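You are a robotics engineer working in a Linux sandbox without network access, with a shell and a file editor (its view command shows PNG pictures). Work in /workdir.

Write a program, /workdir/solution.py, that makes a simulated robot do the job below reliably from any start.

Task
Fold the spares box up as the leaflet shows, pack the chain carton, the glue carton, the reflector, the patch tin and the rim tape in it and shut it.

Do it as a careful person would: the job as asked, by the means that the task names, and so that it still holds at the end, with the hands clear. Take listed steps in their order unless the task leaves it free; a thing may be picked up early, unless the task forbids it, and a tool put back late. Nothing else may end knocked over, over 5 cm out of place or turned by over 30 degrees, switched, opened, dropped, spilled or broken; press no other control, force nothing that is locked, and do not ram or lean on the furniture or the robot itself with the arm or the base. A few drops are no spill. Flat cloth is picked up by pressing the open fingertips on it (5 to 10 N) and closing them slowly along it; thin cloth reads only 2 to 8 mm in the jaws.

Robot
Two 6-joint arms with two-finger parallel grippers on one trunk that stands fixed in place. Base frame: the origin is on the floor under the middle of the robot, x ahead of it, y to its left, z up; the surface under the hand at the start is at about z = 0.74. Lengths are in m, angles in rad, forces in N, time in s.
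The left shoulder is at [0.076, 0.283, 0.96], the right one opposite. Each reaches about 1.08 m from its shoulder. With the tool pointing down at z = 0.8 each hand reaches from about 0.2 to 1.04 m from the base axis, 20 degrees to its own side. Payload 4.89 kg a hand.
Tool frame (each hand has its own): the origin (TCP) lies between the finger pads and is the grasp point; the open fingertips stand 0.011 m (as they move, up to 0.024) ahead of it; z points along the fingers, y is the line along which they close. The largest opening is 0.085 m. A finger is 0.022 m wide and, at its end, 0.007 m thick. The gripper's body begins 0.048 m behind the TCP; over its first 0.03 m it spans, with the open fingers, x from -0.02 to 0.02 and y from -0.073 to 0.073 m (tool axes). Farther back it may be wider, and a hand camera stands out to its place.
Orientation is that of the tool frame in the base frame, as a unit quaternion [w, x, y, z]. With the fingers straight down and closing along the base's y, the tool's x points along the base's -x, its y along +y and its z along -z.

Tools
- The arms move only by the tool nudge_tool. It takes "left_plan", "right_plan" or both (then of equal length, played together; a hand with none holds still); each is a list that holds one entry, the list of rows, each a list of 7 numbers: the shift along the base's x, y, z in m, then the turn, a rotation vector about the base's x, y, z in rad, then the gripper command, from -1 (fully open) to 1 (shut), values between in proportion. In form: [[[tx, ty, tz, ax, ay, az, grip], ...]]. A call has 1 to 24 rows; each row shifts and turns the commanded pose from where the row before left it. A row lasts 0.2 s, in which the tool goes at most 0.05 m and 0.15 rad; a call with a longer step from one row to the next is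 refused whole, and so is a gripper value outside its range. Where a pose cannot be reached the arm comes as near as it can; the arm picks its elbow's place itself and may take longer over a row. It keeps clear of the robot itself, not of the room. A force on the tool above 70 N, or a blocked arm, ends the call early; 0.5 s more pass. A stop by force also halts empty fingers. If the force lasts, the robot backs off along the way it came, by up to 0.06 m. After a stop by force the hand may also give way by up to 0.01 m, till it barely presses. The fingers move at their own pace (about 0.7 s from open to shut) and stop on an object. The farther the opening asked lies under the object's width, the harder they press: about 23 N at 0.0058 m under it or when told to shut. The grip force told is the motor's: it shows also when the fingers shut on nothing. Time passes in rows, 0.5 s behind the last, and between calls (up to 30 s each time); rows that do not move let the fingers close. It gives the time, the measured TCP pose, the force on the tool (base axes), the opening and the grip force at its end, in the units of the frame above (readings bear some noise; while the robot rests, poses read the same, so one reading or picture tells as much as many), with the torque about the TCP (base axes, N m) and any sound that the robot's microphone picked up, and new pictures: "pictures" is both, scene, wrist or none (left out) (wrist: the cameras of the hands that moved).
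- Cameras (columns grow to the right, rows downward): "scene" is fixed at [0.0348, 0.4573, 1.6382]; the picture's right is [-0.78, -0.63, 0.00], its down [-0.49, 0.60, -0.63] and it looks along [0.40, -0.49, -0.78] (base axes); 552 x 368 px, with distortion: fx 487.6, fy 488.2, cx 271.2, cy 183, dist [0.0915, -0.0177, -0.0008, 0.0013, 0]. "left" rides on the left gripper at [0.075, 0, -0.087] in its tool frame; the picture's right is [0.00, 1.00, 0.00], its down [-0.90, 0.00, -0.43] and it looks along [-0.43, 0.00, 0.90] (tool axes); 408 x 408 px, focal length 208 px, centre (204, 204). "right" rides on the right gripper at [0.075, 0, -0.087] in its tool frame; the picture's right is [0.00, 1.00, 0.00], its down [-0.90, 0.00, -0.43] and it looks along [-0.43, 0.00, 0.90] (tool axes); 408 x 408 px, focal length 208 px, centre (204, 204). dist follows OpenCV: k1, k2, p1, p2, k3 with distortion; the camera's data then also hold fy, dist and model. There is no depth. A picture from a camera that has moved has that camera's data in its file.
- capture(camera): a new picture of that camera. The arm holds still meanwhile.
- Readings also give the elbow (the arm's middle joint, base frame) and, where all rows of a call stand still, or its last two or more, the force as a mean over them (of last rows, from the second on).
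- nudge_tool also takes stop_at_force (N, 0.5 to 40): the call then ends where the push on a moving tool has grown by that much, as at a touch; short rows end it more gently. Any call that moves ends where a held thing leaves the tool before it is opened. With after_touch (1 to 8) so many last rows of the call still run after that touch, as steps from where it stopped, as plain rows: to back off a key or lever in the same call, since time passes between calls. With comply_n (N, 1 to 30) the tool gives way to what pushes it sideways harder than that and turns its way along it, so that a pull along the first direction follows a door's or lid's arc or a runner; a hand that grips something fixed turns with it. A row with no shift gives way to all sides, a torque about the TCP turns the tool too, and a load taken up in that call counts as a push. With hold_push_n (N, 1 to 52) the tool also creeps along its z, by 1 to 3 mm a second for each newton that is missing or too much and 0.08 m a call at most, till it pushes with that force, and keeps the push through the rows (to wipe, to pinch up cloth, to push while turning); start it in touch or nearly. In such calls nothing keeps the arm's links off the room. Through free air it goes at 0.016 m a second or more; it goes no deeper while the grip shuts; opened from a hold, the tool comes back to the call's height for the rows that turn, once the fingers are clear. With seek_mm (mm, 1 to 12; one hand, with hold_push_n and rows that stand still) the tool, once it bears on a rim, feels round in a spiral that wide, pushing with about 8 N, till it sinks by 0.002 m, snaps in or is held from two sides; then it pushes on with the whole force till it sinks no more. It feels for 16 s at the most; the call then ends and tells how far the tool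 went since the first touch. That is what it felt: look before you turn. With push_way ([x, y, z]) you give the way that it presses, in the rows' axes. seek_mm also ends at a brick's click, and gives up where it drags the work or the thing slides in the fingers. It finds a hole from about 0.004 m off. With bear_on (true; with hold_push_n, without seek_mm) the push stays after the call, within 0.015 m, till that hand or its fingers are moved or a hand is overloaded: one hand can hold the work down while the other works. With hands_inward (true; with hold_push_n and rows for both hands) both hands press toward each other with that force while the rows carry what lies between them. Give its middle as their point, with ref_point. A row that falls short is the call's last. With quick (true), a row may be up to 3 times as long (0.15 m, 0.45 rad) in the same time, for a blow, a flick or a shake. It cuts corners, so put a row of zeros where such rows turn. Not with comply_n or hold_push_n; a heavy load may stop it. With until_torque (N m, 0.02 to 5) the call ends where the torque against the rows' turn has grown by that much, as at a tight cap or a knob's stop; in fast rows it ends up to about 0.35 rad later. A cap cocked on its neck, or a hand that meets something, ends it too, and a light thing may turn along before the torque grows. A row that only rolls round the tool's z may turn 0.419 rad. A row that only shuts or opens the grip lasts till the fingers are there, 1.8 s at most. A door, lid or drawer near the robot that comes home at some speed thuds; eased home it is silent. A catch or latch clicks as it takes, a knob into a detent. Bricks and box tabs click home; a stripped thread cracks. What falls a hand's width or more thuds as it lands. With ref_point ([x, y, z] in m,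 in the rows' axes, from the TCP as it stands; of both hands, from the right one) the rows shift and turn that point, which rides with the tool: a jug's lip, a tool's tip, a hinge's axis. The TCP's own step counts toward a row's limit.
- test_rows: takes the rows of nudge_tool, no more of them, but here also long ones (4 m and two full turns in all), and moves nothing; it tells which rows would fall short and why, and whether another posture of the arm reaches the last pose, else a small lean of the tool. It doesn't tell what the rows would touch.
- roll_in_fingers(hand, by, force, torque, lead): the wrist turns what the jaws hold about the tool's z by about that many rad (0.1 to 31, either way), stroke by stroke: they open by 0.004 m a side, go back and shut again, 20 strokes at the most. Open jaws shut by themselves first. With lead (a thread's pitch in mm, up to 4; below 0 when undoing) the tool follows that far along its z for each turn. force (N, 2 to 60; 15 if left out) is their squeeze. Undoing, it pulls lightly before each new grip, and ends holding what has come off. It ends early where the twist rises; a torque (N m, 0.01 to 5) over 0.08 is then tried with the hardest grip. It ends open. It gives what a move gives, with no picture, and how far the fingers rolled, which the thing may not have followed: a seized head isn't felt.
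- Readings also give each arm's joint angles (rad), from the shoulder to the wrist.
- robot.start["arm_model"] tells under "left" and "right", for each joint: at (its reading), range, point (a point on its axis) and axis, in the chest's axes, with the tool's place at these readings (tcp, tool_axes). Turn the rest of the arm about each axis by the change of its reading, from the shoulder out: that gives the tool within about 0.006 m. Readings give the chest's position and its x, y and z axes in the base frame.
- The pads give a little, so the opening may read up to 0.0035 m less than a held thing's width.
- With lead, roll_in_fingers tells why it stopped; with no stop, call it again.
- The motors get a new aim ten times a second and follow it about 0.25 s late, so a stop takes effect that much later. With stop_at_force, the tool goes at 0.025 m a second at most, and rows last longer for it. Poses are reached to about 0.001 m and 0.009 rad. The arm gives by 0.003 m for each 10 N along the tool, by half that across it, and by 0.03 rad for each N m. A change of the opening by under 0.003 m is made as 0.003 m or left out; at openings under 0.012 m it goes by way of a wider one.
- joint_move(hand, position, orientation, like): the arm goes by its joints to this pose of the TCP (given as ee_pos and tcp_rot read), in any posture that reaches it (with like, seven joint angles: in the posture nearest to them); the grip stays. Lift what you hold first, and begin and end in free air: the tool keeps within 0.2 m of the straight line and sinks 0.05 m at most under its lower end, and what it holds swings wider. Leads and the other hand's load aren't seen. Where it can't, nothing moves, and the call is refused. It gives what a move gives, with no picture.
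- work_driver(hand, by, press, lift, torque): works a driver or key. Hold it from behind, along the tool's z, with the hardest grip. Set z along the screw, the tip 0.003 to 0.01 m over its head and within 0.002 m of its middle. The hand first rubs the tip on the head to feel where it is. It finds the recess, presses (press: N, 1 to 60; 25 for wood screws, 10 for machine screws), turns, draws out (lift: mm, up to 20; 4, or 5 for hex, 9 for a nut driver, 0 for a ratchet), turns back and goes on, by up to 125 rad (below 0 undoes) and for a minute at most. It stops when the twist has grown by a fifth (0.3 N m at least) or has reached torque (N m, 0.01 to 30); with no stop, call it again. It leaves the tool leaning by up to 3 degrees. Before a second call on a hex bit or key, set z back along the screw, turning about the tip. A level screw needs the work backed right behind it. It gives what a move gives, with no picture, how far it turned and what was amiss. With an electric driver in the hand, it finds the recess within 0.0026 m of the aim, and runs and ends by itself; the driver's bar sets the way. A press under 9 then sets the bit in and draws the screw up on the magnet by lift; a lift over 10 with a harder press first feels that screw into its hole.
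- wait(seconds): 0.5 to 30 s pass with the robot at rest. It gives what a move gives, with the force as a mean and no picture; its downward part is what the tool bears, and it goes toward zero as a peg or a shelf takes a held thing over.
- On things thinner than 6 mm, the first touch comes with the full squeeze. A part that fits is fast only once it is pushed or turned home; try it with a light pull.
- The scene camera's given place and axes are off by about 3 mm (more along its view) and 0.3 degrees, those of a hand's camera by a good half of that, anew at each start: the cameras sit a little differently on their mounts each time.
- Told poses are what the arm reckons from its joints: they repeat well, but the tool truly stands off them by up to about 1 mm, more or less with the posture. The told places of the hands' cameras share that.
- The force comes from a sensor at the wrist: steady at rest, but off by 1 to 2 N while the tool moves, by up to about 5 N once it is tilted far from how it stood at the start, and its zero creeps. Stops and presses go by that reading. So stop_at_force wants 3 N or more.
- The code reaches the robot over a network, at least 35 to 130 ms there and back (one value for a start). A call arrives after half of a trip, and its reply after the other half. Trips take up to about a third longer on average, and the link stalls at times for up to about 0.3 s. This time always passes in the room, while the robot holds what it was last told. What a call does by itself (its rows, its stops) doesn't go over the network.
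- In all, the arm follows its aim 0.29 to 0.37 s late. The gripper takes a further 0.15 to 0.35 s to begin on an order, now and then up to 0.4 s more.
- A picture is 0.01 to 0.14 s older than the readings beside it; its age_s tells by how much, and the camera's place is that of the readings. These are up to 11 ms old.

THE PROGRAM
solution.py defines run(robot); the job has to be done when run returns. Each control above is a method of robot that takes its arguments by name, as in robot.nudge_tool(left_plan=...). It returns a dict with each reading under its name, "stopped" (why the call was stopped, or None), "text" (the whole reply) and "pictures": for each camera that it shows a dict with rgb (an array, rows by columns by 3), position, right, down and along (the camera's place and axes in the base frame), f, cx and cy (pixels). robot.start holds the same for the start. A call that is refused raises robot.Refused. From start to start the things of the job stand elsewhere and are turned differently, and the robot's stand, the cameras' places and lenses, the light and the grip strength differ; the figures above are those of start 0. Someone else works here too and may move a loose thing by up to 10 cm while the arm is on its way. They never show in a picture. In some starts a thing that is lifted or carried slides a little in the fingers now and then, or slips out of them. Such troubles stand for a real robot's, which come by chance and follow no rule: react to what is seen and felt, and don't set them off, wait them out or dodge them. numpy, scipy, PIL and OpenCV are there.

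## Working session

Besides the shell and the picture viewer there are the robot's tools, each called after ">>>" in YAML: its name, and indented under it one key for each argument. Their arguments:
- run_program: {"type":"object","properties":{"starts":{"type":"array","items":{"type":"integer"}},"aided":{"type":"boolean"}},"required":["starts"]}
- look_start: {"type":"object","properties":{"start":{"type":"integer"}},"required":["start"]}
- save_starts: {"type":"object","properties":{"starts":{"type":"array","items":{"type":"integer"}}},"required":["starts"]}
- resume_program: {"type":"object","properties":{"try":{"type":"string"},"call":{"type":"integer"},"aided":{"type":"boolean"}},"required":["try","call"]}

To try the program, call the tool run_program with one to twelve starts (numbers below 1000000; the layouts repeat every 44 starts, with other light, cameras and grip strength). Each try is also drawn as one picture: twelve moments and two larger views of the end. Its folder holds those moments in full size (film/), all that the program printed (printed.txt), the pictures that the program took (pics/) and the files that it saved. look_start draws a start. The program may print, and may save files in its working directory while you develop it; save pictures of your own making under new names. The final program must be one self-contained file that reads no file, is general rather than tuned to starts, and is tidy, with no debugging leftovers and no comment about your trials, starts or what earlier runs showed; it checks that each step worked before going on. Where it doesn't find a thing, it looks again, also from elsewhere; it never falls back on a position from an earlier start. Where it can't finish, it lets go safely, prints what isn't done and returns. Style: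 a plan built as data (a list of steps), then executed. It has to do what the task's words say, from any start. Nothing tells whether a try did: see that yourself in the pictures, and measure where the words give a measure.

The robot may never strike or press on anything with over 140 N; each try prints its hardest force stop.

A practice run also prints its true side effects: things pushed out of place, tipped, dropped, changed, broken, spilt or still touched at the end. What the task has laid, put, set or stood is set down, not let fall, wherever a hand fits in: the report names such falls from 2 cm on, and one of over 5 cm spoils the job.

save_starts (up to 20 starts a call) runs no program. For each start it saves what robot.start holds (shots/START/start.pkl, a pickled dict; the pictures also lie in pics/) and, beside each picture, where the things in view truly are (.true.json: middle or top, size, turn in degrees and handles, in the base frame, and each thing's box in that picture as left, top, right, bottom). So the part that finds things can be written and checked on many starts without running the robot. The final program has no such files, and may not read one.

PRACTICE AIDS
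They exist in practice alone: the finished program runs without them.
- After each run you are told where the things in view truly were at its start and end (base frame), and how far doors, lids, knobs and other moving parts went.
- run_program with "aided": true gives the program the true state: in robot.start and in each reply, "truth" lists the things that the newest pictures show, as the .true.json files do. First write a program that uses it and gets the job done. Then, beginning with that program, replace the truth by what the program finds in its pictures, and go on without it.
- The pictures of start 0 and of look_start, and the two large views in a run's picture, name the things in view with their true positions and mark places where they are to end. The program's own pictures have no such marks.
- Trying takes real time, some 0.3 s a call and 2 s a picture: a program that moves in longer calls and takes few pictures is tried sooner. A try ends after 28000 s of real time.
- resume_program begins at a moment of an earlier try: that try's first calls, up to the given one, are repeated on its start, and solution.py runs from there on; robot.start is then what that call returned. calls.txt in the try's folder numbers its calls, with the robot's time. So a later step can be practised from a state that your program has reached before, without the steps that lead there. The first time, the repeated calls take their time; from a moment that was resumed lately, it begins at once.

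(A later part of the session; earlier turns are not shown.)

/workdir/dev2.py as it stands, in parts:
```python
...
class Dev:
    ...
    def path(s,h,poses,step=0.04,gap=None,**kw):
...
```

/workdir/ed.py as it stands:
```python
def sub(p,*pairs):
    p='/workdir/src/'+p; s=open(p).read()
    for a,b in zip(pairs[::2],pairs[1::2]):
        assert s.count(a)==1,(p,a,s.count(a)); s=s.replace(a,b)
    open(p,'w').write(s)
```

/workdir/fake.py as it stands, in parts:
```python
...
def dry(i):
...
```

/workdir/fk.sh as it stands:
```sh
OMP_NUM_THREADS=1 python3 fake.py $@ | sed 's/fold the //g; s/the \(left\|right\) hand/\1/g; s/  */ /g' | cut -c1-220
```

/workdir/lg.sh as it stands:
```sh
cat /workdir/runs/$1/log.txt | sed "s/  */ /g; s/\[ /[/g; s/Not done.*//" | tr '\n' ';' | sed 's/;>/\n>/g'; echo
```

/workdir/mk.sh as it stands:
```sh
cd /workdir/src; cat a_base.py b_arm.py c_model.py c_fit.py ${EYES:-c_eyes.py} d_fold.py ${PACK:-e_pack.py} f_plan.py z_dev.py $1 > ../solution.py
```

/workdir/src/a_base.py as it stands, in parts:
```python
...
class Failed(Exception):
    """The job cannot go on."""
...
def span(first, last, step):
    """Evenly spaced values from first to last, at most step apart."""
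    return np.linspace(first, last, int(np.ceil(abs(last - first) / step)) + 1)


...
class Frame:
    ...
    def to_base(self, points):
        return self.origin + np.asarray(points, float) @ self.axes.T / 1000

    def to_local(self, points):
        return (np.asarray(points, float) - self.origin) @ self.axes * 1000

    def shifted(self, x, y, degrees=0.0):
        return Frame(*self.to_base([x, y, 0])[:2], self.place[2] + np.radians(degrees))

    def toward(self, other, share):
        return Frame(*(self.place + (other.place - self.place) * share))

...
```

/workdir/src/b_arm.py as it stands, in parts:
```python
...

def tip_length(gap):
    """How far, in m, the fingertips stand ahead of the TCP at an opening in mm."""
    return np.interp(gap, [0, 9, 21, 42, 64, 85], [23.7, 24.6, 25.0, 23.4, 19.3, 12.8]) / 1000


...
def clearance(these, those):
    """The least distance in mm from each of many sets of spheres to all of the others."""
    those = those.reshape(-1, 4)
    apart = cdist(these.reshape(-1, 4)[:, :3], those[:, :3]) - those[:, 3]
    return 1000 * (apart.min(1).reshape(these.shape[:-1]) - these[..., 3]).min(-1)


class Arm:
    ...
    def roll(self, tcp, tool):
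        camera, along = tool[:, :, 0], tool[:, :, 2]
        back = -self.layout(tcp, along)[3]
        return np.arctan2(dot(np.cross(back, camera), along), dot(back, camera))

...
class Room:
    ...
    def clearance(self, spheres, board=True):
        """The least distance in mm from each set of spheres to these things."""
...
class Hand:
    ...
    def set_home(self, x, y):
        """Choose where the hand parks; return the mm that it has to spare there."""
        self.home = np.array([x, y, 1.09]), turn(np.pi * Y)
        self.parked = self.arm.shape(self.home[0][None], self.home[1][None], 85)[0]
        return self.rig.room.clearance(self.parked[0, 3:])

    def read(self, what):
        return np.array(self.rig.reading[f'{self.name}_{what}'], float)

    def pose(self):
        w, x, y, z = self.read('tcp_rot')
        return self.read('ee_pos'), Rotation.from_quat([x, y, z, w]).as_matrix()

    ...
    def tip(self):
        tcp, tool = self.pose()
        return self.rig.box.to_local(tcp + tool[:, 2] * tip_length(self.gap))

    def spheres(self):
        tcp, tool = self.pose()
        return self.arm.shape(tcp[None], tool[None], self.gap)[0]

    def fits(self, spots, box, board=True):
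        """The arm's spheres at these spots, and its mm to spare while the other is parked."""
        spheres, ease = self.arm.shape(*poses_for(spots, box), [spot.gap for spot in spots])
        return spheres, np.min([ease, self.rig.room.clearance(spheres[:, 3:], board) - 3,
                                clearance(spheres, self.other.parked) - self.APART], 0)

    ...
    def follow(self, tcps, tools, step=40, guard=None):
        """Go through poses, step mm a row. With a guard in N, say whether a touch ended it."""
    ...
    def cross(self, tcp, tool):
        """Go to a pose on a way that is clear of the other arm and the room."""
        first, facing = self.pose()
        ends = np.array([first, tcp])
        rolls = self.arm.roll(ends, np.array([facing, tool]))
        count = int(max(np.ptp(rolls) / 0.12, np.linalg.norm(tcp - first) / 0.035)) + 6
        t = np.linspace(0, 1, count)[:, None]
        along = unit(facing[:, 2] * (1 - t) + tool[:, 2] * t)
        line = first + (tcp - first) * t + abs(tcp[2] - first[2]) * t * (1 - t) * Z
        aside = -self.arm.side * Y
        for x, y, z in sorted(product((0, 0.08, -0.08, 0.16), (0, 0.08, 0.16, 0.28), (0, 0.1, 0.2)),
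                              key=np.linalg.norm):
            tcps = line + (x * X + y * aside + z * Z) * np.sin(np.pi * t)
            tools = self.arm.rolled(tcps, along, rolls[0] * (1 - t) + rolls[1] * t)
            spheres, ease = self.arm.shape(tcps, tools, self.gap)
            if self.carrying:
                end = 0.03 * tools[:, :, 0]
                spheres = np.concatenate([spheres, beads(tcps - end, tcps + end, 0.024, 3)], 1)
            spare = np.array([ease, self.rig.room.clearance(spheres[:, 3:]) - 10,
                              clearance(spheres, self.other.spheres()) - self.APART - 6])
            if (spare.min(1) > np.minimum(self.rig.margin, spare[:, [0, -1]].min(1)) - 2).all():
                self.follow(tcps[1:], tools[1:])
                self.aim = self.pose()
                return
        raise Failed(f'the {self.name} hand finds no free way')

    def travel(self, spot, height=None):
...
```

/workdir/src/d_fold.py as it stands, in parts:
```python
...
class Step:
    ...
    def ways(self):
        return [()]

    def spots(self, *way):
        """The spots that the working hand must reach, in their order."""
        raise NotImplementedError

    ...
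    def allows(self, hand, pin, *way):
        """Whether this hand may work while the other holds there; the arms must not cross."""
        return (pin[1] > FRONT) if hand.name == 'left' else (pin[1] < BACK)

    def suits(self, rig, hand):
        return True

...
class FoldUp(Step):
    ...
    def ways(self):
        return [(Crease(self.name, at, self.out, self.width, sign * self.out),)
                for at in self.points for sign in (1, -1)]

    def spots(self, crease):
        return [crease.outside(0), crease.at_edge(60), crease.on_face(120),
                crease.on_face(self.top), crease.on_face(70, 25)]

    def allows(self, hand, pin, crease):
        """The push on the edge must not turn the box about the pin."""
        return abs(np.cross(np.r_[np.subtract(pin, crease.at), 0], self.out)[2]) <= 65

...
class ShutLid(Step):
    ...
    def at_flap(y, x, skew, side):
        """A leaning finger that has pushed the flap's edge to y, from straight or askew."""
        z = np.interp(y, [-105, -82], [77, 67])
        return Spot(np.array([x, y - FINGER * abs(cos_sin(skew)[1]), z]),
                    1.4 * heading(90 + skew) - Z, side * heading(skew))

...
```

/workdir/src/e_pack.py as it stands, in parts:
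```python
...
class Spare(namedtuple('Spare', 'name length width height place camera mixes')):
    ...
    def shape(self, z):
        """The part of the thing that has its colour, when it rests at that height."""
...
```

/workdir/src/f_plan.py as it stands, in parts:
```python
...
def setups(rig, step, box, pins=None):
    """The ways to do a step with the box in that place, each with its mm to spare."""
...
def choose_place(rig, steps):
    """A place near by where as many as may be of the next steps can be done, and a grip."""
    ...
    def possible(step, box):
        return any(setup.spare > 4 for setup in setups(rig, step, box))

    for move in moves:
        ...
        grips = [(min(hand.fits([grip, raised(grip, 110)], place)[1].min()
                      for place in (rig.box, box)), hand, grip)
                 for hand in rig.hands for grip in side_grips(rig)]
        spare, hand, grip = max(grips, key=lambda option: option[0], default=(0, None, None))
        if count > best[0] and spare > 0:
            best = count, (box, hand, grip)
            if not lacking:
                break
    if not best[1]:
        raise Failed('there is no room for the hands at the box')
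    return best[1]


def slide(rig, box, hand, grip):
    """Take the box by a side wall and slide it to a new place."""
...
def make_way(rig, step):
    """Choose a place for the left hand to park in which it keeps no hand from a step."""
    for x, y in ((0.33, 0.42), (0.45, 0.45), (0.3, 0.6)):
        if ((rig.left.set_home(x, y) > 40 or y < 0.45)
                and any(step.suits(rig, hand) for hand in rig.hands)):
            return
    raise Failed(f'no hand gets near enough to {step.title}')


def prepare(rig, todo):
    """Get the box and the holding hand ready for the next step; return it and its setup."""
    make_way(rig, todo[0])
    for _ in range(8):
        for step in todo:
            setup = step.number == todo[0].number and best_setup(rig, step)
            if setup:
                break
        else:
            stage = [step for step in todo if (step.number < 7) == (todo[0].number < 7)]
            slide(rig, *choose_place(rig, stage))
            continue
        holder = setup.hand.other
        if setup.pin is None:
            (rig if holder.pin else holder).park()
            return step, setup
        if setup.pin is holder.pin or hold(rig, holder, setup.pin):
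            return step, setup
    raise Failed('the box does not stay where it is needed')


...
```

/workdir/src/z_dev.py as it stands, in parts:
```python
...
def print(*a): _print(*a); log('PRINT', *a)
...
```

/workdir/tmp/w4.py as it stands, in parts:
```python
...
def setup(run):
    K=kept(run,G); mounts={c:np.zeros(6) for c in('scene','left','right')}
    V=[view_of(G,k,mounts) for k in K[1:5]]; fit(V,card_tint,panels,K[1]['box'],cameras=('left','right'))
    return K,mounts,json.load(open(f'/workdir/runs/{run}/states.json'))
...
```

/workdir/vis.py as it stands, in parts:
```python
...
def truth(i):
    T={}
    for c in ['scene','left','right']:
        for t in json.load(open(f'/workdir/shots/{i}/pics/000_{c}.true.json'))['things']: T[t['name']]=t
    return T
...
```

```bash
cd /workdir && sh mk.sh && time sh fk.sh 2>&1 | tail -60
```

```text
0 l|llll|rllrrrrrrlr|rrr n418 13s sp4 arm 16 room 8 l [ 30 -75] 0;l [-0 50] 0;l [-30 -75] 8
1 l|lrll|rllrrrrrrrrrrr n404 14s sp3 arm 27 room 6 r [ 0 -25] -24;r [-90 100] 16
2 rrrrrlllrrrlrlrr|rrr n392 4s sp4 arm 16 room 18 r [-30 -50] 0
3 rrrrrlllrrrrllrr|rrr n395 5s sp4 arm 16 room 10 r [ 0 -75] 0
4 r|rrrrlllrrrrrrrr|rrr n400 8s sp3 arm 14 room 11 l [-45 -75] -8;r [0 0] -16
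5 llrll|rllrrrrrlrr|rrr n378 5s sp3 arm 14 room 13 l [-45 -25] 0;l [0 0] -16
6 lrlrl|rl|lrrrrrr|rrrrr n430 7s sp3 arm 14 room 8 r [-90 150] 32;r [-15 25] -8;r [ 15 -25] 0
7 rllll|lllrllrrrrr|rrr n377 5s sp1 arm 13 room 4 l [-90 0] -8;l [-15 -25] 8
8 rlrlrlllrlrrrrrr|rrr n388 4s sp3 arm 14 room 11 l [0 0] -8
9 rrrrrlllrllrlrlr|rrr n402 4s sp9 arm 27 room 36 l [ -0 -50] 0
10 lrrrl|rl|lrrrrrr|rrrrr n425 8s sp2 arm 14 room 8 r [-75 175] 32;r [-15 25] -8;r [ 0 -50] -8
11 rllll|l|ll|rlrrrrrrrrr n395 14s sp4 arm 23 room 7 l [-30 0] -32;l [-15 25] 0;l [-45 125] 32
12 lrlrllllrlrrrrrr|rrr n382 4s sp1 arm 14 room 4 l [0 0] 16
13 llrrl|rllrlrrrrrrrrr n379 4s sp3 arm 15 room 9 l [-15 25] 8
14 l|lrlr|rllrrrrrrrr|rrr n423 10s sp4 arm 23 room 10 r [ 30 150] 24;r [0 0] -32;r [0 0] 8
15 r|rrrrlllrllrrrrr|rrr n401 7s sp4 arm 16 room 9 l [45 -0] -8;l [0 0] 24
16 lrrrl|rllrrrrrrrrrrr n402 7s sp3 arm 14 room 12 r [-90 50] 8
17 rlrrrlllrrrrrrrrrrr n365 4s sp12 arm 22 room 22 
18 llrrrl|llrrrrrrrrrrr n387 4s sp3 arm 14 room 20 l [ 0 25] 0
19 r|rrlrll|l|rrrrrrrrrrr n405 12s sp6 arm 26 room 40 r [ 45 -50] 16;r [ 0 25] 0;r [ -45 -100] -24;Stopped, as left finds no free way @shut the lid
20 lrrrr|lll|rrrrrrrrrrr n390 5s sp8 arm 22 room 23 r [-15 -75] 0;l [ -0 -75] 0
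21 lllll|lllrrrrrrr|rrrr n396 6s sp10 arm 24 room 13 r [-90 25] 0;r [-0 50] 0
22 l|rlrl|lllrrrrllrr|rrr n420 11s sp4 arm 16 room 22 r [ 0 100] 8;r [ -30 -100] 0;l [-15 -75] 0
23 rrrrllllrrrrlrrr|rrr n390 4s sp0 arm 16 room 10 r [0 0] 24
24 lrrrl|lllrrrrrrrr|rrr n390 4s sp3 arm 14 room 21 r [-30 -25] 0;r [0 0] 8
25 llrrl|lllrrrrrrrr|rrr n408 6s sp2 arm 15 room 18 l [ -45 -100] 0;r [0 0] 24
26 l|rrrllll|rlrrrrlrrrr n381 12s sp6 arm 18 room 15 r [ 30 -50] -24;l [-15 -75] 8
27 r n45 3s sp3 arm 14 room 32 Stopped, as there is no room for the hands at the box @pre near side up
28 rllrlll|lrrrrlllr|rrr n417 4s sp2 arm 14 room 5 l [0 0] -8;l [0 0] 24
29 llrrl|rllrrrrrrrrrrr n401 6s sp1 arm 14 room 16 r [-90 125] 32
30 rllrrl|llrllrlrlrrrr n384 4s sp3 arm 14 room 22 l [ 0 25] 0
31 rlllllllrllrrrrrrrr n350 3s sp3 arm 14 room 13 
32 lllll|lllrrrrrrr|llrr n406 7s sp3 arm 14 room 14 r [-15 -75] 0;l [-15 -75] -16
33 llrrl|rllrrrrrlrr|rrr n421 5s sp3 arm 14 room 26 r [-15 0] 32;r [0 0] -16
34 l|llrl|rl|lrrrrrrrrrrr n431 10s sp5 arm 23 room 16 r [-30 -25] -16;l [-75 150] 24;r [-15 -0] -8
35 rllrl|rll|rrrrrrrrrr|r n413 16s sp6 arm 20 room 34 r [30 25] 0;r [ -45 -100] -24;r [ 30 -25] 8
36 rrrrrl|llrrrrrrrr|rrr n401 4s sp3 arm 14 room 8 l [-0 25] 0;l [-15 -25] 0
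37 r|llrl|rl|lrrrrrrrrrrr n430 10s sp3 arm 14 room 26 r [-45 -25] -8;l [-90 75] 40;r [0 0] -16
38 l|rlrll|llrrrl n283 10s sp5 arm 24 room 13 l [-60 -25] 0;l [-0 25] 0;Stopped, as no hand gets near enough to pack the patch tin @pre pack the patch tin
39 lllrrlllrlrrrrrrrrr n369 4s sp1 arm 14 room 4 
40 lrrrrlllrrrrrrrrrrr n358 3s sp3 arm 14 room 13 
41 rrrrrlllrrrrrrrrrrr n370 3s sp3 arm 14 room 9 
42 r|lrlr|rllrrrrrrrr|rrr n424 13s sp9 arm 17 room 23 r [ 60 200] 16;r [-15 -0] -40;r [ 0 -25] 24
43 lrrrllll|rlrrrrlrrrr n372 5s sp6 arm 23 room 11 l [-15 -75] 0
real	2m35.890s
user	4m58.250s
sys	0m1.871s
```

```bash
cd /workdir && cat fake.py; cat tmp/why.py; cat tmp/why2.py; cat kv.py | head -40
```

```text
"""kinematic dry run of solution.py over layouts, checked with the iterative model"""
import traceback, sys, os, time, numpy as np
os.chdir('/workdir/tmp'); sys.path.insert(0,'/workdir')
from vis import start, truth
import kin
from scipy.spatial.transform import Rotation as Rot
GUESS={15:{'spares board':([0.58,0.30],0)},30:{'spares board':([0.55,0.38],0)},18:{'box leaflet':([0.86,-0.12],-90)},40:{'box leaflet':([0.86,-0.2],-90)},19:{'box leaflet':([0.99,0.07],-46)},35:{'box leaflet':([1.0,0.09],-46)}}
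def dry(i):
    G={}; exec(open('/workdir/solution.py').read(),G); L=[]; G['log']=lambda *a:L.append(' '.join(map(str,a))) if 'slide' in a[0] or VERB else None
    S=start(i); T=truth(i); worst=[999,999]
    for n,(c,y) in GUESS.get(i,{}).items(): T.setdefault(n,dict(name=n,centre=c,yaw=y))
    class R:
        Refused=KeyError
        def __init__(s):
            s.start=dict(S); s.start['truth']=list(T.values()); s.r={k:v for k,v in S.items() if k!='pictures'}
            s.A={h:kin.Arm(S,h) for h in('left','right')}
            s.q={h:s.A[h].q0.copy() for h in s.A}; s.P={h:s.A[h].fk(s.q[h]) for h in s.A}; s.g={h:85 for h in s.A}; s.n=0; s.put()
            s.start.update(s.r)
        def put(s):
            for h in s.A:
                p,M=s.P[h]; x,y,z,w=Rot.from_matrix(M).as_quat(); s.r[h+'_ee_pos']=p; s.r[h+'_tcp_rot']=[w,x,y,z]; s.r[h+'_finger_gap']=s.g[h]/1000
            s.r['text']=''; s.r['stopped']=None; return dict(s.r)
        def wait(s,**k): return s.put()
        def capture(s,**k): return s.put()
        def nudge_tool(s,left_plan=None,right_plan=None,**k):
            h,o=('left','right') if left_plan else ('right','left'); s.n+=1
            oth=s.A[o].spheres(s.q[o],s.g[o]/1000); rows=(left_plan or right_plan)[0]
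            for j,row in enumerate(rows):
                p,M=s.P[h]; s.P[h]=(p+row[:3],Rot.from_rotvec(row[3:6]).as_matrix()@M); s.g[h]=(1-row[6])*42.5
                if j%3 and j<len(rows)-1: continue
                q=s.A[h].ik(*s.P[h],s.q[h])
                if q is None: raise G['Failed'](f'{h} IK q={s.q[h].round(2)}')
                s.q[h]=q; sp=s.A[h].spheres(q,s.g[h]/1000); c=1000*kin.clear(sp,oth); d=G['_RIG'][0].room.clearance(np.vstack(sp[1:]),False)
                if c<worst[0]: worst[0]=c; where[0]=G['_step'][0]+' '+h[0]+' '+'>'.join(f.name for f in traceback.extract_stack() if f.filename=='<string>' and f.name not in('play','follow','_logged','call'))
                if d<worst[1]: worst[1]=d; where[1]=G['_step'][0]
            return s.put()
    where=['','']; Frame=G['Frame']; Fit=G['Fit']; A={k.replace('spares box ',''):v for k,v in T.items()}; box0=G['frame_from'](A)
    def locate(views,sought,*grid):
        if sought.name=='blank': return box0
        if sought.name=='table': return Frame(*TABLES[i])
        if sought.name=='board': t=T['spares board']; return Frame(*t['centre'][:2],np.radians(t['yaw']))
        t=T['box leaflet']; a=np.radians(t['yaw']); f=Frame(*t['centre'][:2],a)
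        if f.to_local(box0.origin)[1]>0: f=Frame(*t['centre'][:2],a+np.pi)
        return f.shifted(0,-96.5)
    ON={'glue carton':(4,42,-4),'reflector':(-42,-22,5),'rim tape':(-30,-100,0),'chain carton':(0,112,3),'patch tin':(45,-40,10)}
    def sight(rig,view,spare,near,reach): rig.spares[spare.name]=rig.room.board.shifted(*ON[spare.name]); return True
    def touch(s,spot,guard=4,step=1):
        if guard==6: s.move(spot); return None
        z=8.6 if guard==5 else 0 if spot.tip[2]<0 else 7; s.move(G['raised'](spot,z)); return z
    def catch(c,hand,force,lift):
        hand.travel(c.outside(0)); hand.move(c.spot(c.width-5,0)); return 3,0,-20*c.out
    class V:
        def hide(*a): pass
    H=G['Hand']; grip0=H.grip
    def grip(s,gap): grip0(s,gap); s.rig.clicks=2; return max(gap,3)
    G.update(locate=locate,sight=sight,snapshots=lambda rig,*c:[V() for _ in c],fit=lambda v,t,sh,frame,angles=None,**k:Fit(frame,angles or {},1,200),look=G['_look'],check_pinch=lambda *a:None,print=lambda *a:L.append(' '.join(a)) if 'folded, packed' not in a[0] else 0)
    H.touch=touch; H.force=lambda s:np.zeros(3); G['Crease'].catch=catch; H.grip=grip; H.bear=lambda *a:None; G['Pack'].check_held=lambda *a:None
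    H.opening=lambda s:max(9,1000*float(s.read('finger_gap')))
    r=R(); t0=time.time(); roles=['']; tight=[99]; prep=G['_prepare']
    def prepare(rg,todo):
        G['_step'][0]='pre '+todo[0].title; k=len(L); step,setup=prep(rg,todo); G['_step'][0]=step.title; roles[0]+='|'*(len(L)>k)+setup.hand.name[0]; tight[0]=min(tight[0],setup.spare)
        if VERB: L.append(step.title+' '+G['brief'](setup))
        return step,setup
    G['prepare']=prepare; G['_run'](r)
    if 'Stopped' in ''.join(L): L[-1]=L[-1].split('. Not done')[0]+' @'+G['_step'][0]
    return f"{i} {roles[0]} n{r.n} {time.time()-t0:.0f}s sp{tight[0]:.0f} arm {worst[0]:.0f}{'@'+where[0] if worst[0]<8 else ''} room {worst[1]:.0f}{'@'+where[1] if worst[1]<2 else ''} "+('\n' if VERB else ';').join(L).replace('  slide ','').replace('.]',']').replace('. ',' ')
import pickle
TABLES=pickle.load(open('/workdir/tmp/tables.pkl','rb'))
VERB='-v' in sys.argv
if __name__=='__main__':
    from multiprocessing import Pool
    ids=[int(a) for a in sys.argv[1:] if a!='-v'] or range(44)
    with Pool(os.cpu_count()) as p:
        for l in p.imap(dry,ids): print(l,flush=True)
import sys, json, pickle, os, numpy as np
sys.path.insert(0,'/workdir'); os.chdir('/workdir/tmp')
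from vis import start
np.set_printoptions(precision=3, suppress=True, linewidth=200)
def load(run):
    G={}; exec(open('/workdir/solution.py').read(),G)
    S=json.load(open(f'/workdir/runs/{run}/states.json'))[-1]; K=pickle.load(open(f'/workdir/runs/{run}/kept.pkl','rb'))
    class R: start=dict(K[-1]['reading'], arm_model=S['model'])
    R.start.setdefault('chest position',[0,0,0.96])
    rig=G['Rig'](R); todo=G['restore'](rig,S); return G,rig,todo,S,K
if __name__=='__main__':
  for run in sys.argv[1:]:
    G,rig,todo,S,K=load(run); print(run,S['tag'],rig.box.place)
    step=[s for s in todo if s.title==S['tag'][3:]][0]; setup=G['best_setup'](rig,step); hand=setup.hand
    print(G['brief'](setup), setup.way)
    for h in rig.hands: print(h.name,h.pose()[0],h.read('joint angles'),h.read('elbow'))
    spots=step.spots(*setup.way); tcp,tool=G['poses_for'](spots,rig.box); sph,ease=hand.arm.shape(tcp,tool,0)
    for i in range(len(spots)):
        d=G['cdist'](sph[i,:,:3],hand.other.spheres()[0,:,:3])-sph[i,:,3:]-hand.other.spheres()[0,:,3]; a,b=np.unravel_index(d.argmin(),d.shape)
        print(' ',tcp[i],'ease',ease[i].round(0),'other',(1000*d.min()).round(0),a,b,'wrist',sph[i,25,:3],sph[i,29,:3],'elbow',sph[i,13,:3],'cam',sph[i,43,:3],'roll',hand.arm.roll(tcp,tool)[i].round(2))
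from why import *
G,rig,todo,S,K=load('046_start19'); step=todo[0]; setup=G['best_setup'](rig,step); print(G['brief'](setup),setup.way)
h=rig.left; print(h.pose()[0], rig.right.pose()[0],'leaf',rig.room.leaflet.place,'board',rig.room.board.place)
def follow(tcps,tools,*a,**k):
    sph,e=h.arm.shape(np.array(tcps),np.array(tools),0)
    for i in range(0,len(tcps),2): print(i,tcps[i],'elbow',sph[i,16,:3],'wrist',sph[i,25,:3],'ymax',(sph[i,:,1]+sph[i,:,3]).max().round(3))
    if len(tcps)>5: raise SystemExit
h.follow=follow
h.travel(step.at_flap(setup.way[1],-150,setup.way[2]))
"""python3 kv.py RUN substring... -> tmp/kv.png montage of kept pictures whose step contains a substring"""
import sys, pickle, glob, numpy as np, cv2
K=pickle.load(open(sorted(glob.glob(f'/workdir/runs/{sys.argv[1]}*'))[-1]+'/kept.pkl','rb')); ims=[]
for i,k in enumerate(K):
    if any(s in k['step'] or s==str(i) for s in sys.argv[2:]):
        im=cv2.resize(k['pic']['rgb'],(408,408)).copy(); cv2.putText(im,f"{i} {k['hand'][0]} {k['step'][-22:]}",(3,14),0,0.45,(255,255,0),1); ims.append(im)
n=min(4,len(ims)); ims+=[0*ims[0]]*(-len(ims)%n)
cv2.imwrite('/workdir/tmp/kv.png',np.vstack([np.hstack(ims[i:i+n]) for i in range(0,len(ims),n)])[...,::-1]); print(len(ims))
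```

```bash
cd /workdir; sh fk.sh 19 27 38 -v | cut -c1-200 | tail -70
```

```text
19 r|rrlrll|l|rrrrrrrrrrr n405 12s sp6 arm 26 room 40 near side up r sp17 pin[-30 0]/-90
r [ 45 -50] 16
far side up r sp6 pin[ 0 -20]/-90
far back ear in r sp6 pin[ 0 -20]/-90
far front ear in l sp17 pin[ 0 200]/0
near back ear in r sp27 pin[ 30 -180]/0
near front ear in l sp51 pin[ 30 200]/0
front wall up l sp6 pin[-30 45]/0
r [ 0 25] 0
wall top over and the inner wall down l sp6 pin[30 0]/90
r [ -45 -100] -24
back wall up r sp14 pin[-30 0]/0
pack the chain carton r sp65
 set 34.0 7.0
pack the glue carton r sp77
 set 14.0 7.0
pack the reflector r sp62
 set 24.0 7.0
pack the patch tin r sp77
 set 40.0 7.0
pack the rim tape r sp77
 set 38.0 7.0
far wing up r sp9 pin[ 25 180]/-30
near wing up r sp15 pin[-25 180]/-90
flap up r sp28 pin[-25 180]/-90
lift the lid r sp77
shut the lid r sp6
Stopped, as left finds no free way @shut the lid
27 r n45 4s sp3 arm 14 room 32 far side up r sp3 pin[ 0 -20]/-90
Stopped, as there is no room for the hands at the box @pre near side up
38 l|rlrll|llrrrl n283 11s sp5 arm 24 room 13 far side up l sp10 pin[30 0]/90
l [-60 -25] 0
near side up r sp17 pin[-30 0]/-90
far back ear in l sp14 pin[ 30 260]/90
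far front ear in r sp15 pin[ 30 -180]/0
near back ear in l sp5 pin[ 30 260]/120
near front ear in l sp24 pin[ 30 260]/120
l [-0 25] 0
front wall up l sp19 pin[30 45]/180
wall top over and the inner wall down l sp6 pin[30 0]/90
back wall up r sp65 pin[30 0]/-150
pack the chain carton r sp77
 set 34.0 7.0
pack the glue carton r sp77
 set 14.0 7.0
pack the reflector l sp72
 set 24.0 7.0
Stopped, as no hand gets near enough to pack the patch tin @pre pack the patch tin
```

```bash
cd /workdir && python3 - <<'E'
s=open('fake.py').read()
s=s.replace("def dry(i):","def dry(i,hook=None):").replace("G['prepare']=prepare; G['_run'](r)","G['prepare']=prepare\n    if hook: G['Rig'].let_go=lambda rg:hook(G,rg)\n    G['_run'](r)")
open('fake.py','w').write(s)
E
cat > tmp/f1.py <<'E'
import sys; sys.path.insert(0,'/workdir')
import fake, numpy as np
def h19(G,rig):
    step=G['PLAN'][-1]; st=G['best_setup'](rig,step); print(G['brief'](st),st.way); h=rig.left
    print('box',rig.box.place*[1000,1000,57.3],'left',h.pose()[0]*1000,'right',rig.right.pose()[0]*1000,'table',rig.room.table.place*[1000,1000,57.3],'headroom',rig.headroom)
    for z in (77,120,160,200,240):
        sp=G['raised'](step.at_flap(-150,*st.way[1]),z); tcp,tool=G['poses_for']([sp],rig.box); s,e=h.arm.shape(tcp,tool,0)
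        print(z,tcp*1000,'ease',e,'room',rig.room.clearance(s[:,3:]),'other',G['clearance'](s,rig.right.spheres()),'roll',h.arm.roll(tcp,tool), h.arm.roll(h.pose()[0][None],h.pose()[1][None]))
def h27(G,rig):
    print('box',rig.box.place*[1000,1000,57.3],'table',rig.room.table.place*[1000,1000,57.3],'leaflet',rig.room.leaflet.place*[1000,1000,57.3],'board',rig.room.board.place*[1000,1000,57.3], rig.folds)
    out=G['footprint'](rig.folds); print('room',rig.room.clearance(np.c_[rig.box.to_base(out),np.zeros(len(out))]))
    for hand in rig.hands:
        for g in G['side_grips'](rig):
            sp=[g,G['raised'](g,110)]; s,e=hand.arm.shape(*G['poses_for'](sp,rig.box),30); print(hand.name,g.camera,e,rig.room.clearance(s[:,3:]),G['clearance'](s,hand.other.parked))
def h38(G,rig):
    print('box',rig.box.place*[1000,1000,57.3],'table',rig.room.table.place*[1000,1000,57.3],'board',rig.room.board.place*[1000,1000,57.3])
    f=rig.spares['patch tin']; print(f.place*[1000,1000,57.3])
    for x,y in ((0.33, 0.42), (0.45, 0.45), (0.3, 0.6)):
      print('home',x,y,rig.left.set_home(x,y))
      for hand in rig.hands:
        sp=[G['upright'](0,0,13,G['heading'](a),62) for a in range(0,360,30)]; s,e=hand.arm.shape(*G['poses_for'](sp,f),62); print(hand.name,'ease',e.round(),'room',rig.room.clearance(s[:,3:],False).round(),'oth',G['clearance'](s,hand.other.parked).round())
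i=int(sys.argv[1]); print(fake.dry(i,globals()[f'h{i}']))
E
for i in 19 27 38; do OMP_NUM_THREADS=1 python3 tmp/f1.py $i; done
```

```text
r sp6 (45, (-54.0, 30, 1))
box [ 709.5 -128.5  199.4] left [ 330.  420. 1090.] right [ 705.  -236.1 1002.8] table [230.2 124.7  43.9] headroom 160
77 [[694.2  48.7 830.8]] ease [208.4] room [8.9] other [239.4] roll [[-1.3]] [[0.5]]
120 [[694.2  48.7 873.8]] ease [216.2] room [8.9] other [220.5] roll [[-1.3]] [[0.5]]
160 [[694.2  48.7 913.8]] ease [224.8] room [8.9] other [207.3] roll [[-1.3]] [[0.5]]
200 [[694.2  48.7 953.8]] ease [234.6] room [8.9] other [199.9] roll [[-1.3]] [[0.5]]
240 [[694.2  48.7 993.8]] ease [237.4] room [8.9] other [197.1] roll [[-1.3]] [[0.5]]
19 r|rrlrll|l|rrrrrrrrrrr n403 12s sp6 arm 26 room 40 r [ 45 -50] 16;r [ 0 25] 0;r [ -45 -100] -24;Stopped, as the left hand finds no free way @shut the lid
box [ 388.6 -268.   163.9] table [184.2 320.4  -0.6] leaflet [ 592.5 -256.3  -91. ] board [ 412.  111. -145.] {'far side': 90, 'far back ear': -35, 'far front ear': -35}
room 8.144687804946566
left [0. 1. 0.] [81.5 69. ] [80.2 80.2] [61.3 55.1]
left [-0. -1. -0.] [81.5 69. ] [80.2 80.2] [61.3 55.1]
right [0. 1. 0.] [144.  160.3] [80.2 80.2] [295.4 260.2]
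right [-0. -1. -0.] [144.  160.3] [80.2 80.2] [295.4 260.2]
27 r n40 4s sp3 arm 14 room 32 Stopped, as there is no room for the hands at the box @pre fold the near side up
box [412.9 -99.1 195.3] table [196.8 504.5  -0.1] board [ 332.  298. -174.]
[ 283.1  333.1 -164. ]
home 0.33 0.42 79.99999999999991
left ease [-45. -45. -45. -45. -45. -45. -45. -45. -45. -45. -45. -45.] room [57. 68. 55. 55. 69. 80. 80. 68. 55. 55. 69. 57.] oth [216. 216. 216. 216. 216. 216. 216. 216. 216. 216. 216. 216.]
right ease [133. 133. 133. 133. 133. 133. 101.  22.   8.  87. 133. 133.] room [57. 68. 55. 55. 69. 80. 80. 68. 55. 55. 69. 57.] oth [2. 2. 2. 2. 2. 2. 2. 2. 2. 2. 2. 2.]
home 0.45 0.45 79.99999999999991
left ease [-45. -45. -45. -45. -45. -45. -45. -45. -45. -45. -45. -45.] room [57. 68. 55. 55. 69. 80. 80. 68. 55. 55. 69. 57.] oth [216. 216. 216. 216. 216. 216. 216. 216. 216. 216. 216. 216.]
right ease [133. 133. 133. 133. 133. 133. 101.  22.   8.  87. 133. 133.] room [57. 68. 55. 55. 69. 80. 80. 68. 55. 55. 69. 57.] oth [10. 10. 10. 10. 10. 10. 10. 10. 10. 10. 10. 10.]
home 0.3 0.6 83.48750498540863
left ease [-45. -45. -45. -45. -45. -45. -45. -45. -45. -45. -45. -45.] room [57. 68. 55. 55. 69. 80. 80. 68. 55. 55. 69. 57.] oth [216. 216. 216. 216. 216. 216. 216. 216. 216. 216. 216. 216.]
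right ease [133. 133. 133. 133. 133. 133. 101.  22.   8.  87. 133. 133.] room [57. 68. 55. 55. 69. 80. 80. 68. 55. 55. 69. 57.] oth [-33. -33. -33. -33. -33. -33. -33. -33. -33. -33. -33. -33.]
38 l|rlrll|llrrrl n280 10s sp5 arm 24 room 13 l [-60 -25] 0;l [-0 25] 0;Stopped, as no hand gets near enough to pack the patch tin @pre pack the patch tin
```

```bash
cd /workdir && cat >> tmp/f1.py <<'E'
E
python3 - <<'E'
s=open('/workdir/tmp/f1.py').read()
s=s.replace("def h27(","""    print('leaflet',rig.room.leaflet.place*[1000,1000,57.3])
    sp=G['raised'](step.at_flap(-150,*st.way[1]),160); tcp,tool=G['poses_for']([sp],rig.box); s,e=h.arm.shape(tcp,tool,0)
    c=[rig.room.clearance(s[:,k:k+1])[0].round() for k in range(3,s.shape[1])]; print(np.array(c)); k=3+np.argmin(c); print(k,s[0,k],rig.room.leaflet.to_local(s[0,k,:3]),rig.room.table.to_local(s[0,k,:3]))
def h27(""")
open('/workdir/tmp/f1.py','w').write(s)
E
OMP_NUM_THREADS=1 python3 tmp/f1.py 19 | tail -9; sh lg.sh 049_start63 | head -20
```

```text
120 [[694.2  48.7 873.8]] ease [216.2] room [8.9] other [220.5] roll [[-1.3]] [[0.5]]
160 [[694.2  48.7 913.8]] ease [224.8] room [8.9] other [207.3] roll [[-1.3]] [[0.5]]
200 [[694.2  48.7 953.8]] ease [234.6] room [8.9] other [199.9] roll [[-1.3]] [[0.5]]
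240 [[694.2  48.7 993.8]] ease [237.4] room [8.9] other [197.1] roll [[-1.3]] [[0.5]]
leaflet [920.6   3.  -46. ]
[ 95.  95.  95. 102. 151. 200. 250. 286. 266. 246. 227. 225. 167. 110. 127. 112.  97.  82.  67.  52.  41.  37.  42.  28.  76. 124. 161. 145. 175. 181. 190. 178. 203. 204. 180. 147. 164. 180. 160.
 171. 171. 193. 120. 130. 139. 151. 169. 187. 205. 119. 126. 133. 123. 122. 121. 120.  80. 200.  90.   9.  27.]
62 [0.5 0.3 1.  0.1] [-524.   -56.3  236.8] [355.9 -42.6 236.8]
19 r|rrlrll|l|rrrrrrrrrrr n403 11s sp6 arm 26 room 40 r [ 45 -50] 16;r [ 0 25] 0;r [ -45 -100] -24;Stopped, as the left hand finds no free way @shut the lid
 locate 10 blank ok 0.68/437 [791. -239. 207.]; locate 10 table ok 0.31/533 [229. 116. 44.]; locate 10 leaflet ok 0.85/268 [905. 17. -51.]; locate 10 board ok 0.78/425 [542. 115. 23.]
> near side up r sp17 pin[-30 0]/-90 calls 27 40; seen ns=91 | true ns=94 nfe=-40; slide r [45. -50.] 16; true nbe=-40; true ns=90
> far side up r sp5 pin[0 -20]/-90 calls 60 93; seen fs=96 | true fs=93 ffe=-35 fbe=-35
> far back ear in r sp6 pin[0 -20]/-90 calls 115 115; seen fbe=91 fs=89 | true fs=86 fbe=92
> far front ear in l sp17 pin[0 200]/0 calls 126 142; seen ffe=91 fs=86 | true ; true ffe=91
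> near back ear in r sp27 pin[30 -180]/0 calls 153 169; seen nbe=91 ns=87 | true nbe=91
> near front ear in l sp51 pin[0 200]/0 calls 180 196; seen nfe=91 ns=85 | true ns=86; true nfe=92
> front wall up l sp2 pin[-30 45]/0 calls 207 223; seen fw=41 wt=7 iw=47 | true fw=41 wt=6; slide r [-0. 25.] 0; true iw=47; true ns=90
> wall top over and the inner wall down l sp6 pin[30 0]/90 calls 245 276; ! 294 heard: click, click; slide r [-45. -100.] -24; true wt=85 fs=89 iw=94 fw=90
> back wall up r sp15 pin[-30 0]/0 calls 299 332; seen bw=11 l=9 f=8 | true bw=11
> pack the chain carton r sp65 calls 363 367; sight 371 chain carton [3. 1.2 0.5] 0.85; set 45.9 6.5
> pack the glue carton r sp83 calls 385 386; sight 390 glue carton [-0.4 0.8 1. ] 0.93; set 25.1 6.8
> pack the reflector r sp62 calls 405 405; sight 409 reflector [1.1 0.2 0.2] 0.99; set 35.9 7.2
> pack the patch tin r sp92 calls 423 423; sight 428 patch tin [1.5 0.4 0. ] 0.76; true l=10 f=10;PRINT Trying again, as the fingers do not get round the patch tin.
> pack the patch tin r sp92 calls 438 438; sight 441 patch tin [1.1 0.8 0. ] 0.80; set 51.6 4.4
> pack the rim tape r sp92 calls 455 455; sight 460 rim tape [0.3 0.4 -0. ] 0.89; set 50.0 6.0; true bw=-0 l=0
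> far wing up r sp15 pin[25 180]/-30 calls 475 490; seen fW=94 | true fW=92; true l=4; ?look r 522 [-0.5 3. 0.3] 0.79/242 pics 1; true l=0
> near wing up r sp15 pin[-25 180]/-90 calls 512 528; seen nW=90 | true nW=93
> flap up r sp31 pin[-25 180]/-90 calls 548 548; seen f=72 | true f=72
> lift the lid r sp79 calls 569 573; true l=4; seen bw=14 l=7 | true nW=90 l=6 bw=14
```

```bash
cd /workdir && python3 - <<'E'
s=open('/workdir/tmp/f1.py').read()
s=s.replace("def h38(","""    step=G['PLAN'][0]; rig.margin=-15; res=[]; span=G['span']
    for mv in G['product'](span(-90,75,15),span(-175,200,25),span(-40,40,8)):
        box=rig.box.shifted(*mv); rm=lambda b:rig.room.clearance(np.c_[b.to_base(out),np.zeros(len(out))])
        if rm(box)<6: continue
        mid=min(rm(rig.box.toward(box,t)) for t in (.3,.6)); sup=lambda b:rig.room.table.to_local(b.to_base([[101,-91,0],[101,91,0],[50,230,0],[10,360,0]]))[:,0].min()-10
        st=max(G['setups'](rig,step,box),key=lambda s:s.spare,default=None)
        if st: res.append((round(st.spare),[round(m) for m in mv],round(mid),round(sup(box)),G['brief'](st)))
    for r in sorted(res,reverse=True)[:25]: print(r)
    print(len(res))
def h38(""")
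open('/workdir/tmp/f1.py','w').write(s)
E
OMP_NUM_THREADS=1 python3 tmp/f1.py 27 | tail -28
```

```text
box [ 388.6 -268.   163.9] table [184.2 320.4  -0.6] leaflet [ 592.5 -256.3  -91. ] board [ 412.  111. -145.] {'far side': 90, 'far back ear': -35, 'far front ear': -35}
room 8.144687804946566
left [0. 1. 0.] [81.5 69. ] [80.2 80.2] [61.3 55.1]
left [-0. -1. -0.] [81.5 69. ] [80.2 80.2] [61.3 55.1]
right [0. 1. 0.] [144.  160.3] [80.2 80.2] [295.4 260.2]
right [-0. -1. -0.] [144.  160.3] [80.2 80.2] [295.4 260.2]
(1, [-30, 0, 0], 9, 107, 'l sp1 pin[ 0 20]/90')
(-2, [0, 0, 0], 8, 79, 'r sp-2 pin[-30   0]/-90')
(-2, [-15, 0, 0], 12, 93, 'r sp-2 pin[-30   0]/-90')
3
27 r n40 7s sp3 arm 14 room 32 Stopped, as there is no room for the hands at the box @pre fold the near side up
```

View /workdir/shots/27/pics/000_scene.png

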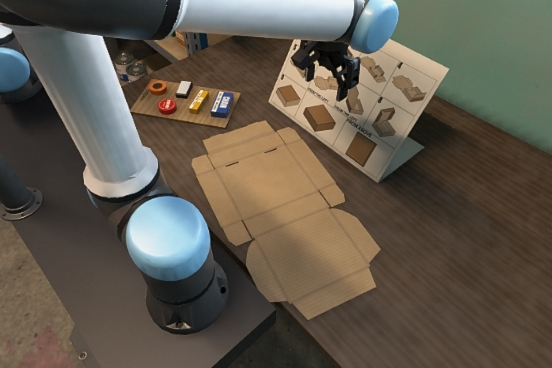

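```bash
cd /workdir && cat > tmp/f2.py <<'E'
import sys; sys.path.insert(0,'/workdir')
import fake, numpy as np
def h(G,rig):
    step=G['PLAN'][0]; out=G['footprint'](rig.folds); pins=G['pin_spots'](step)
    for mv in [(0,0,0),(-30,0,0),(-30,0,16),(-60,0,16),(-30,50,16),(-60,50,16),(-60,100,16),(-60,100,32),(-30,-50,16),(-60,-50,8),(-45,25,8),(-45,0,-8),(-60,50,0)]:
        box=rig.box.shifted(*mv); rm=rig.room.clearance(np.c_[box.to_base(out),np.zeros(len(out))]); o=[]
        for hand in rig.hands:
            best=None
            for way in step.ways():
                sp=step.spots(*way); s,e=hand.arm.shape(*G['poses_for'](sp,box),0); r=rig.room.clearance(s[:,3:]).min()
                d,room=hand.other.fits(pins,box); c=G['clearance'](d,s)-12; al=np.array([step.allows(hand,p.tip[:2],*way) for p in pins]); m=np.where(al,np.minimum(room,c),-999); k=m.argmax()
                v=(min(e.min(),r-3,m[k]),e.min(),r,room[k],c[k]); best=max(best or v,v)
            o.append(hand.name[0]+str(np.round(best).astype(int)))
        print(mv,'foot',round(rm),*o)
print(fake.dry(27,h))
E
OMP_NUM_THREADS=1 python3 tmp/f2.py
```

```text
(0, 0, 0) foot 8 l[  7 231  36  20   7] r[-2  3 36 64 -2]
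(-30, 0, 0) foot 9 l[ 16 212  40  50  16] r[-2 14 40 77 -2]
(-30, 0, 16) foot 17 l[ -5 199  36  75  -5] r[-30 -30  48  36 -13]
(-60, 0, 16) foot 5 l[  3 118  68  77   3] r[-14 -14  68  12 -13]
(-30, 50, 16) foot 44 l[-12 160  36  77 -12] r[-73 -73  41   4 -13]
(-60, 50, 16) foot 21 l[ -5 141  38  61  -5] r[-54 -54  58 -19 -13]
(-60, 100, 16) foot 36 l[-12 101  36  77 -12] r[-87 -87  49  59 -32]
(-60, 100, 32) foot 4 l[-16   7  40  77 -16] r[-81 -81  60  21   3]
(-30, -50, 16) foot -15 l[ 17 238  38  77  17] r[-2 14 38 43 -2]
(-60, -50, 8) foot -18 l[ 17 223  55  66  17] r[ 1 22 52 53  1]
(-45, 25, 8) foot 16 l[ -5 116  36  67  -5] r[-23 -23  57  -8 -13]
(-45, 0, -8) foot -14 l[ 17 206  56  40  17] r[ 1 12 47 64  1]
(-60, 50, 0) foot -5 l[-4 80 71 47 -4] r[-13 -13  46  64  -2]
27 r n40 5s sp3 arm 14 room 32 Stopped, as there is no room for the hands at the box @pre fold the near side up
```

```bash
cd /workdir && cat > tmp/f3.py <<'E'
import sys; sys.path.insert(0,'/workdir')
import fake, numpy as np
from vis import truth
for i in range(44):
    T=truth(i); P=[(round(t['centre'][0]*1000),round(t['centre'][1]*1000)) for n,t in T.items() if n in('glue carton','reflector','rim tape','chain carton','patch tin')]
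    if P and min(np.hypot(x-76,y-283) for x,y in P)<290: print(i,P)
def h(G,rig):
    f=rig.spares['patch tin']; hand=rig.right
    for fx,fy in ((283,333),(260,300),(270,400),(300,250)):
      f=G['Frame'](fx/1000,fy/1000,0); sp=[G['upright'](0,0,z,G['heading'](a),62) for a in range(0,360,30) for z in (13,100)]; s,e=hand.arm.shape(*G['poses_for'](sp,f),62)
      print('item',fx,fy,'left ease',rig.left.arm.shape(*G['poses_for'](sp,f),62)[1].max().round())
      for z in (1.09,1.2,1.3):
        row=[]
        for x,y in ((0.33,0.42),(0.45,0.45),(0.45,0.3),(0.55,0.35),(0.35,0.55),(0.3,0.6),(0.2,0.65)):
            p,ea=rig.left.arm.shape(np.array([[x,y,z]]),G['turn'](np.pi*G['Y'])[None],85); c=G['clearance'](s,p).reshape(-1,2).min(1).max()
            row.append(f'{c:4.0f}/{rig.room.clearance(p[0,3:]):4.0f}/{ea[0]:4.0f}')
        print(z,*row,sep=' | ')
print(fake.dry(38,h))
E
OMP_NUM_THREADS=1 python3 tmp/f3.py
```

```text
5 [(556, 269), (486, 275), (430, 330), (399, 247), (351, 330)]
7 [(368, 393), (388, 326), (358, 253), (447, 256), (388, 180)]
22 [(347, 223), (379, 285), (450, 318), (383, 377), (478, 392)]
38 [(344, 187), (333, 256), (371, 325), (283, 333), (351, 401)]
item 283 333 left ease 14.0
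1.09 |   -6/  80/  75 |   10/  80/ 208 |   25/  80/ 220 |   43/  80/ 238 |  -24/  80/ 128 |  -35/  83/ 108 |  -32/  88/  73
1.2 |    2/  80/  75 |   10/  80/ 208 |   56/  80/ 226 |   43/  80/ 197 |  -24/  80/ 128 |  -35/  83/ 108 |  -28/  88/  73
1.3 |    2/  80/  75 |   10/  80/ 168 |   56/  80/ 161 |   43/  80/ 116 |  -24/  80/ 128 |  -35/  83/ 108 |  -21/  88/  73
item 260 300 left ease 11.0
1.09 |  -10/  80/  75 |    4/  80/ 208 |   48/  80/ 220 |   36/  80/ 238 |  -37/  80/ 128 |  -41/  83/ 108 |  -37/  88/  73
1.2 |  -10/  80/  75 |    4/  80/ 208 |   48/  80/ 226 |   36/  80/ 197 |  -37/  80/ 128 |  -41/  83/ 108 |  -34/  88/  73
1.3 |  -10/  80/  75 |    4/  80/ 168 |   48/  80/ 161 |   36/  80/ 116 |  -37/  80/ 128 |  -41/  83/ 108 |  -29/  88/  73
item 270 400 left ease 0.0
1.09 |  -20/  80/  75 |   -9/  80/ 208 |    6/  80/ 220 |   31/  80/ 238 |  -44/  80/ 128 |  -49/  83/ 108 |  -69/  88/  73
1.2 |  -20/  80/  75 |   -9/  80/ 208 |   45/  80/ 226 |   31/  80/ 197 |  -44/  80/ 128 |  -49/  83/ 108 |  -64/  88/  73
1.3 |  -20/  80/  75 |   -9/  80/ 168 |   45/  80/ 161 |   31/  80/ 116 |  -44/  80/ 128 |  -49/  83/ 108 |  -62/  88/  73
item 300 250 left ease 52.0
1.09 |   38/  80/  75 |   47/  80/ 208 |   39/  80/ 220 |   84/  80/ 238 |    6/  80/ 128 |   16/  83/ 108 |   11/  88/  73
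1.2 |   38/  80/  75 |   47/  80/ 208 |   95/  80/ 226 |   84/  80/ 197 |    6/  80/ 128 |   16/  83/ 108 |   16/  88/  73
1.3 |   38/  80/  75 |   47/  80/ 168 |   95/  80/ 161 |   84/  80/ 116 |    6/  80/ 128 |   16/  83/ 108 |   28/  88/  73
38 l|rlrll|llrrrl n280 10s sp5 arm 24 room 13 l [-60 -25] 0;l [-0 25] 0;Stopped, as no hand gets near enough to pack the patch tin @pre pack the patch tin
```

```bash
cd /workdir && python3 - <<'E'
from ed import sub
sub('b_arm.py','''        aside = -self.arm.side * Y
        for x, y, z in sorted(product((0, 0.08, -0.08, 0.16), (0, 0.08, 0.16, 0.28), (0, 0.1, 0.2)),
                              key=np.linalg.norm):
            tcps = line + (x * X + y * aside + z * Z) * np.sin(np.pi * t)
''','''        ways = []
        for detour in DETOURS:
            tcps = line + np.multiply(detour, [1, -self.arm.side, 1]) * np.sin(np.pi * t)
''','''            if (spare.min(1) > np.minimum(self.rig.margin, spare[:, [0, -1]].min(1)) - 2).all():
                self.follow(tcps[1:], tools[1:])
                self.aim = self.pose()
                return
        raise Failed(f'the {self.name} hand finds no free way')
''','''            wanted = np.minimum(self.rig.margin, spare[:, [0, -1]].min(1))
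            ways.append(((wanted - spare.min(1)).max(), tcps, tools))
            if ways[-1][0] < 2:
                break
        lack, tcps, tools = min(ways, key=lambda way: way[0])
        if lack > max(2, self.rig.margin + 7):
            raise Failed(f'the {self.name} hand finds no free way')
        self.follow(tcps[1:], tools[1:])
        self.aim = self.pose()
''','''def tip_length(gap):''','''# Bulges of a hand's way through free air: forward, to its own side and up, the least first.
DETOURS = sorted(product(span(-0.16, 0.16, 0.08), (-0.08, 0, 0.08, 0.16, 0.28), (0, 0.1, 0.2)),
                 key=np.linalg.norm)


def tip_length(gap):''')
sub('f_plan.py','''        return any(setup.spare > 4 for setup in setups(rig, step, box))
''','''        return any(setup.spare > rig.margin + 4 for setup in setups(rig, step, box))
''','''    if not best[1]:
        raise Failed('there is no room for the hands at the box')
    return best[1]''','''    return best[1]''','''    for x, y in ((0.33, 0.42), (0.45, 0.45), (0.3, 0.6)):
        if ((rig.left.set_home(x, y) > 40 or y < 0.45)
                and any(step.suits(rig, hand) for hand in rig.hands)):
''','''    for x, y in ((0.33, 0.42), (0.45, 0.45), (0.55, 0.35)):
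        is_free = rig.left.set_home(x, y) > 40 or x < 0.4
        if is_free and any(step.suits(rig, hand) for hand in rig.hands):
''','''    for _ in range(8):
        for step in todo:''','''    for _ in range(10):
        for step in todo:''','''            slide(rig, *choose_place(rig, stage))
            continue
''','''            place = choose_place(rig, stage)
            if place:
                slide(rig, *place)
            elif rig.margin > -4:
                rig.margin -= 4
            else:
                raise Failed('there is no room for the hands at the box')
            continue
''')
E
sh mk.sh; sh fk.sh 19 27 38 37
```

```text
19 r|rrlrll|l|rrrrrrrrrrr n427 13s sp6 arm 26 room 27 r [ 45 -50] 16;r [ 0 25] 0;r [ -45 -100] -24
27 rrrrl|rl|l|rrrrrrrrrrr n428 13s sp-2 arm 10 room 8 r [-90 125] 32;r [-15 25] -8;r [ 0 -75] 0
38 l|rlrll|llrrrlrlrr|rrr n425 13s sp5 arm 24 room 13 l [-60 -25] 0;l [-0 25] 0;l [0 0] 8
37 r|llrl|rl|lrrrrrrrrrrr n430 10s sp3 arm 14 room 26 r [-45 -25] -8;l [-90 75] 40;r [0 0] -16
```

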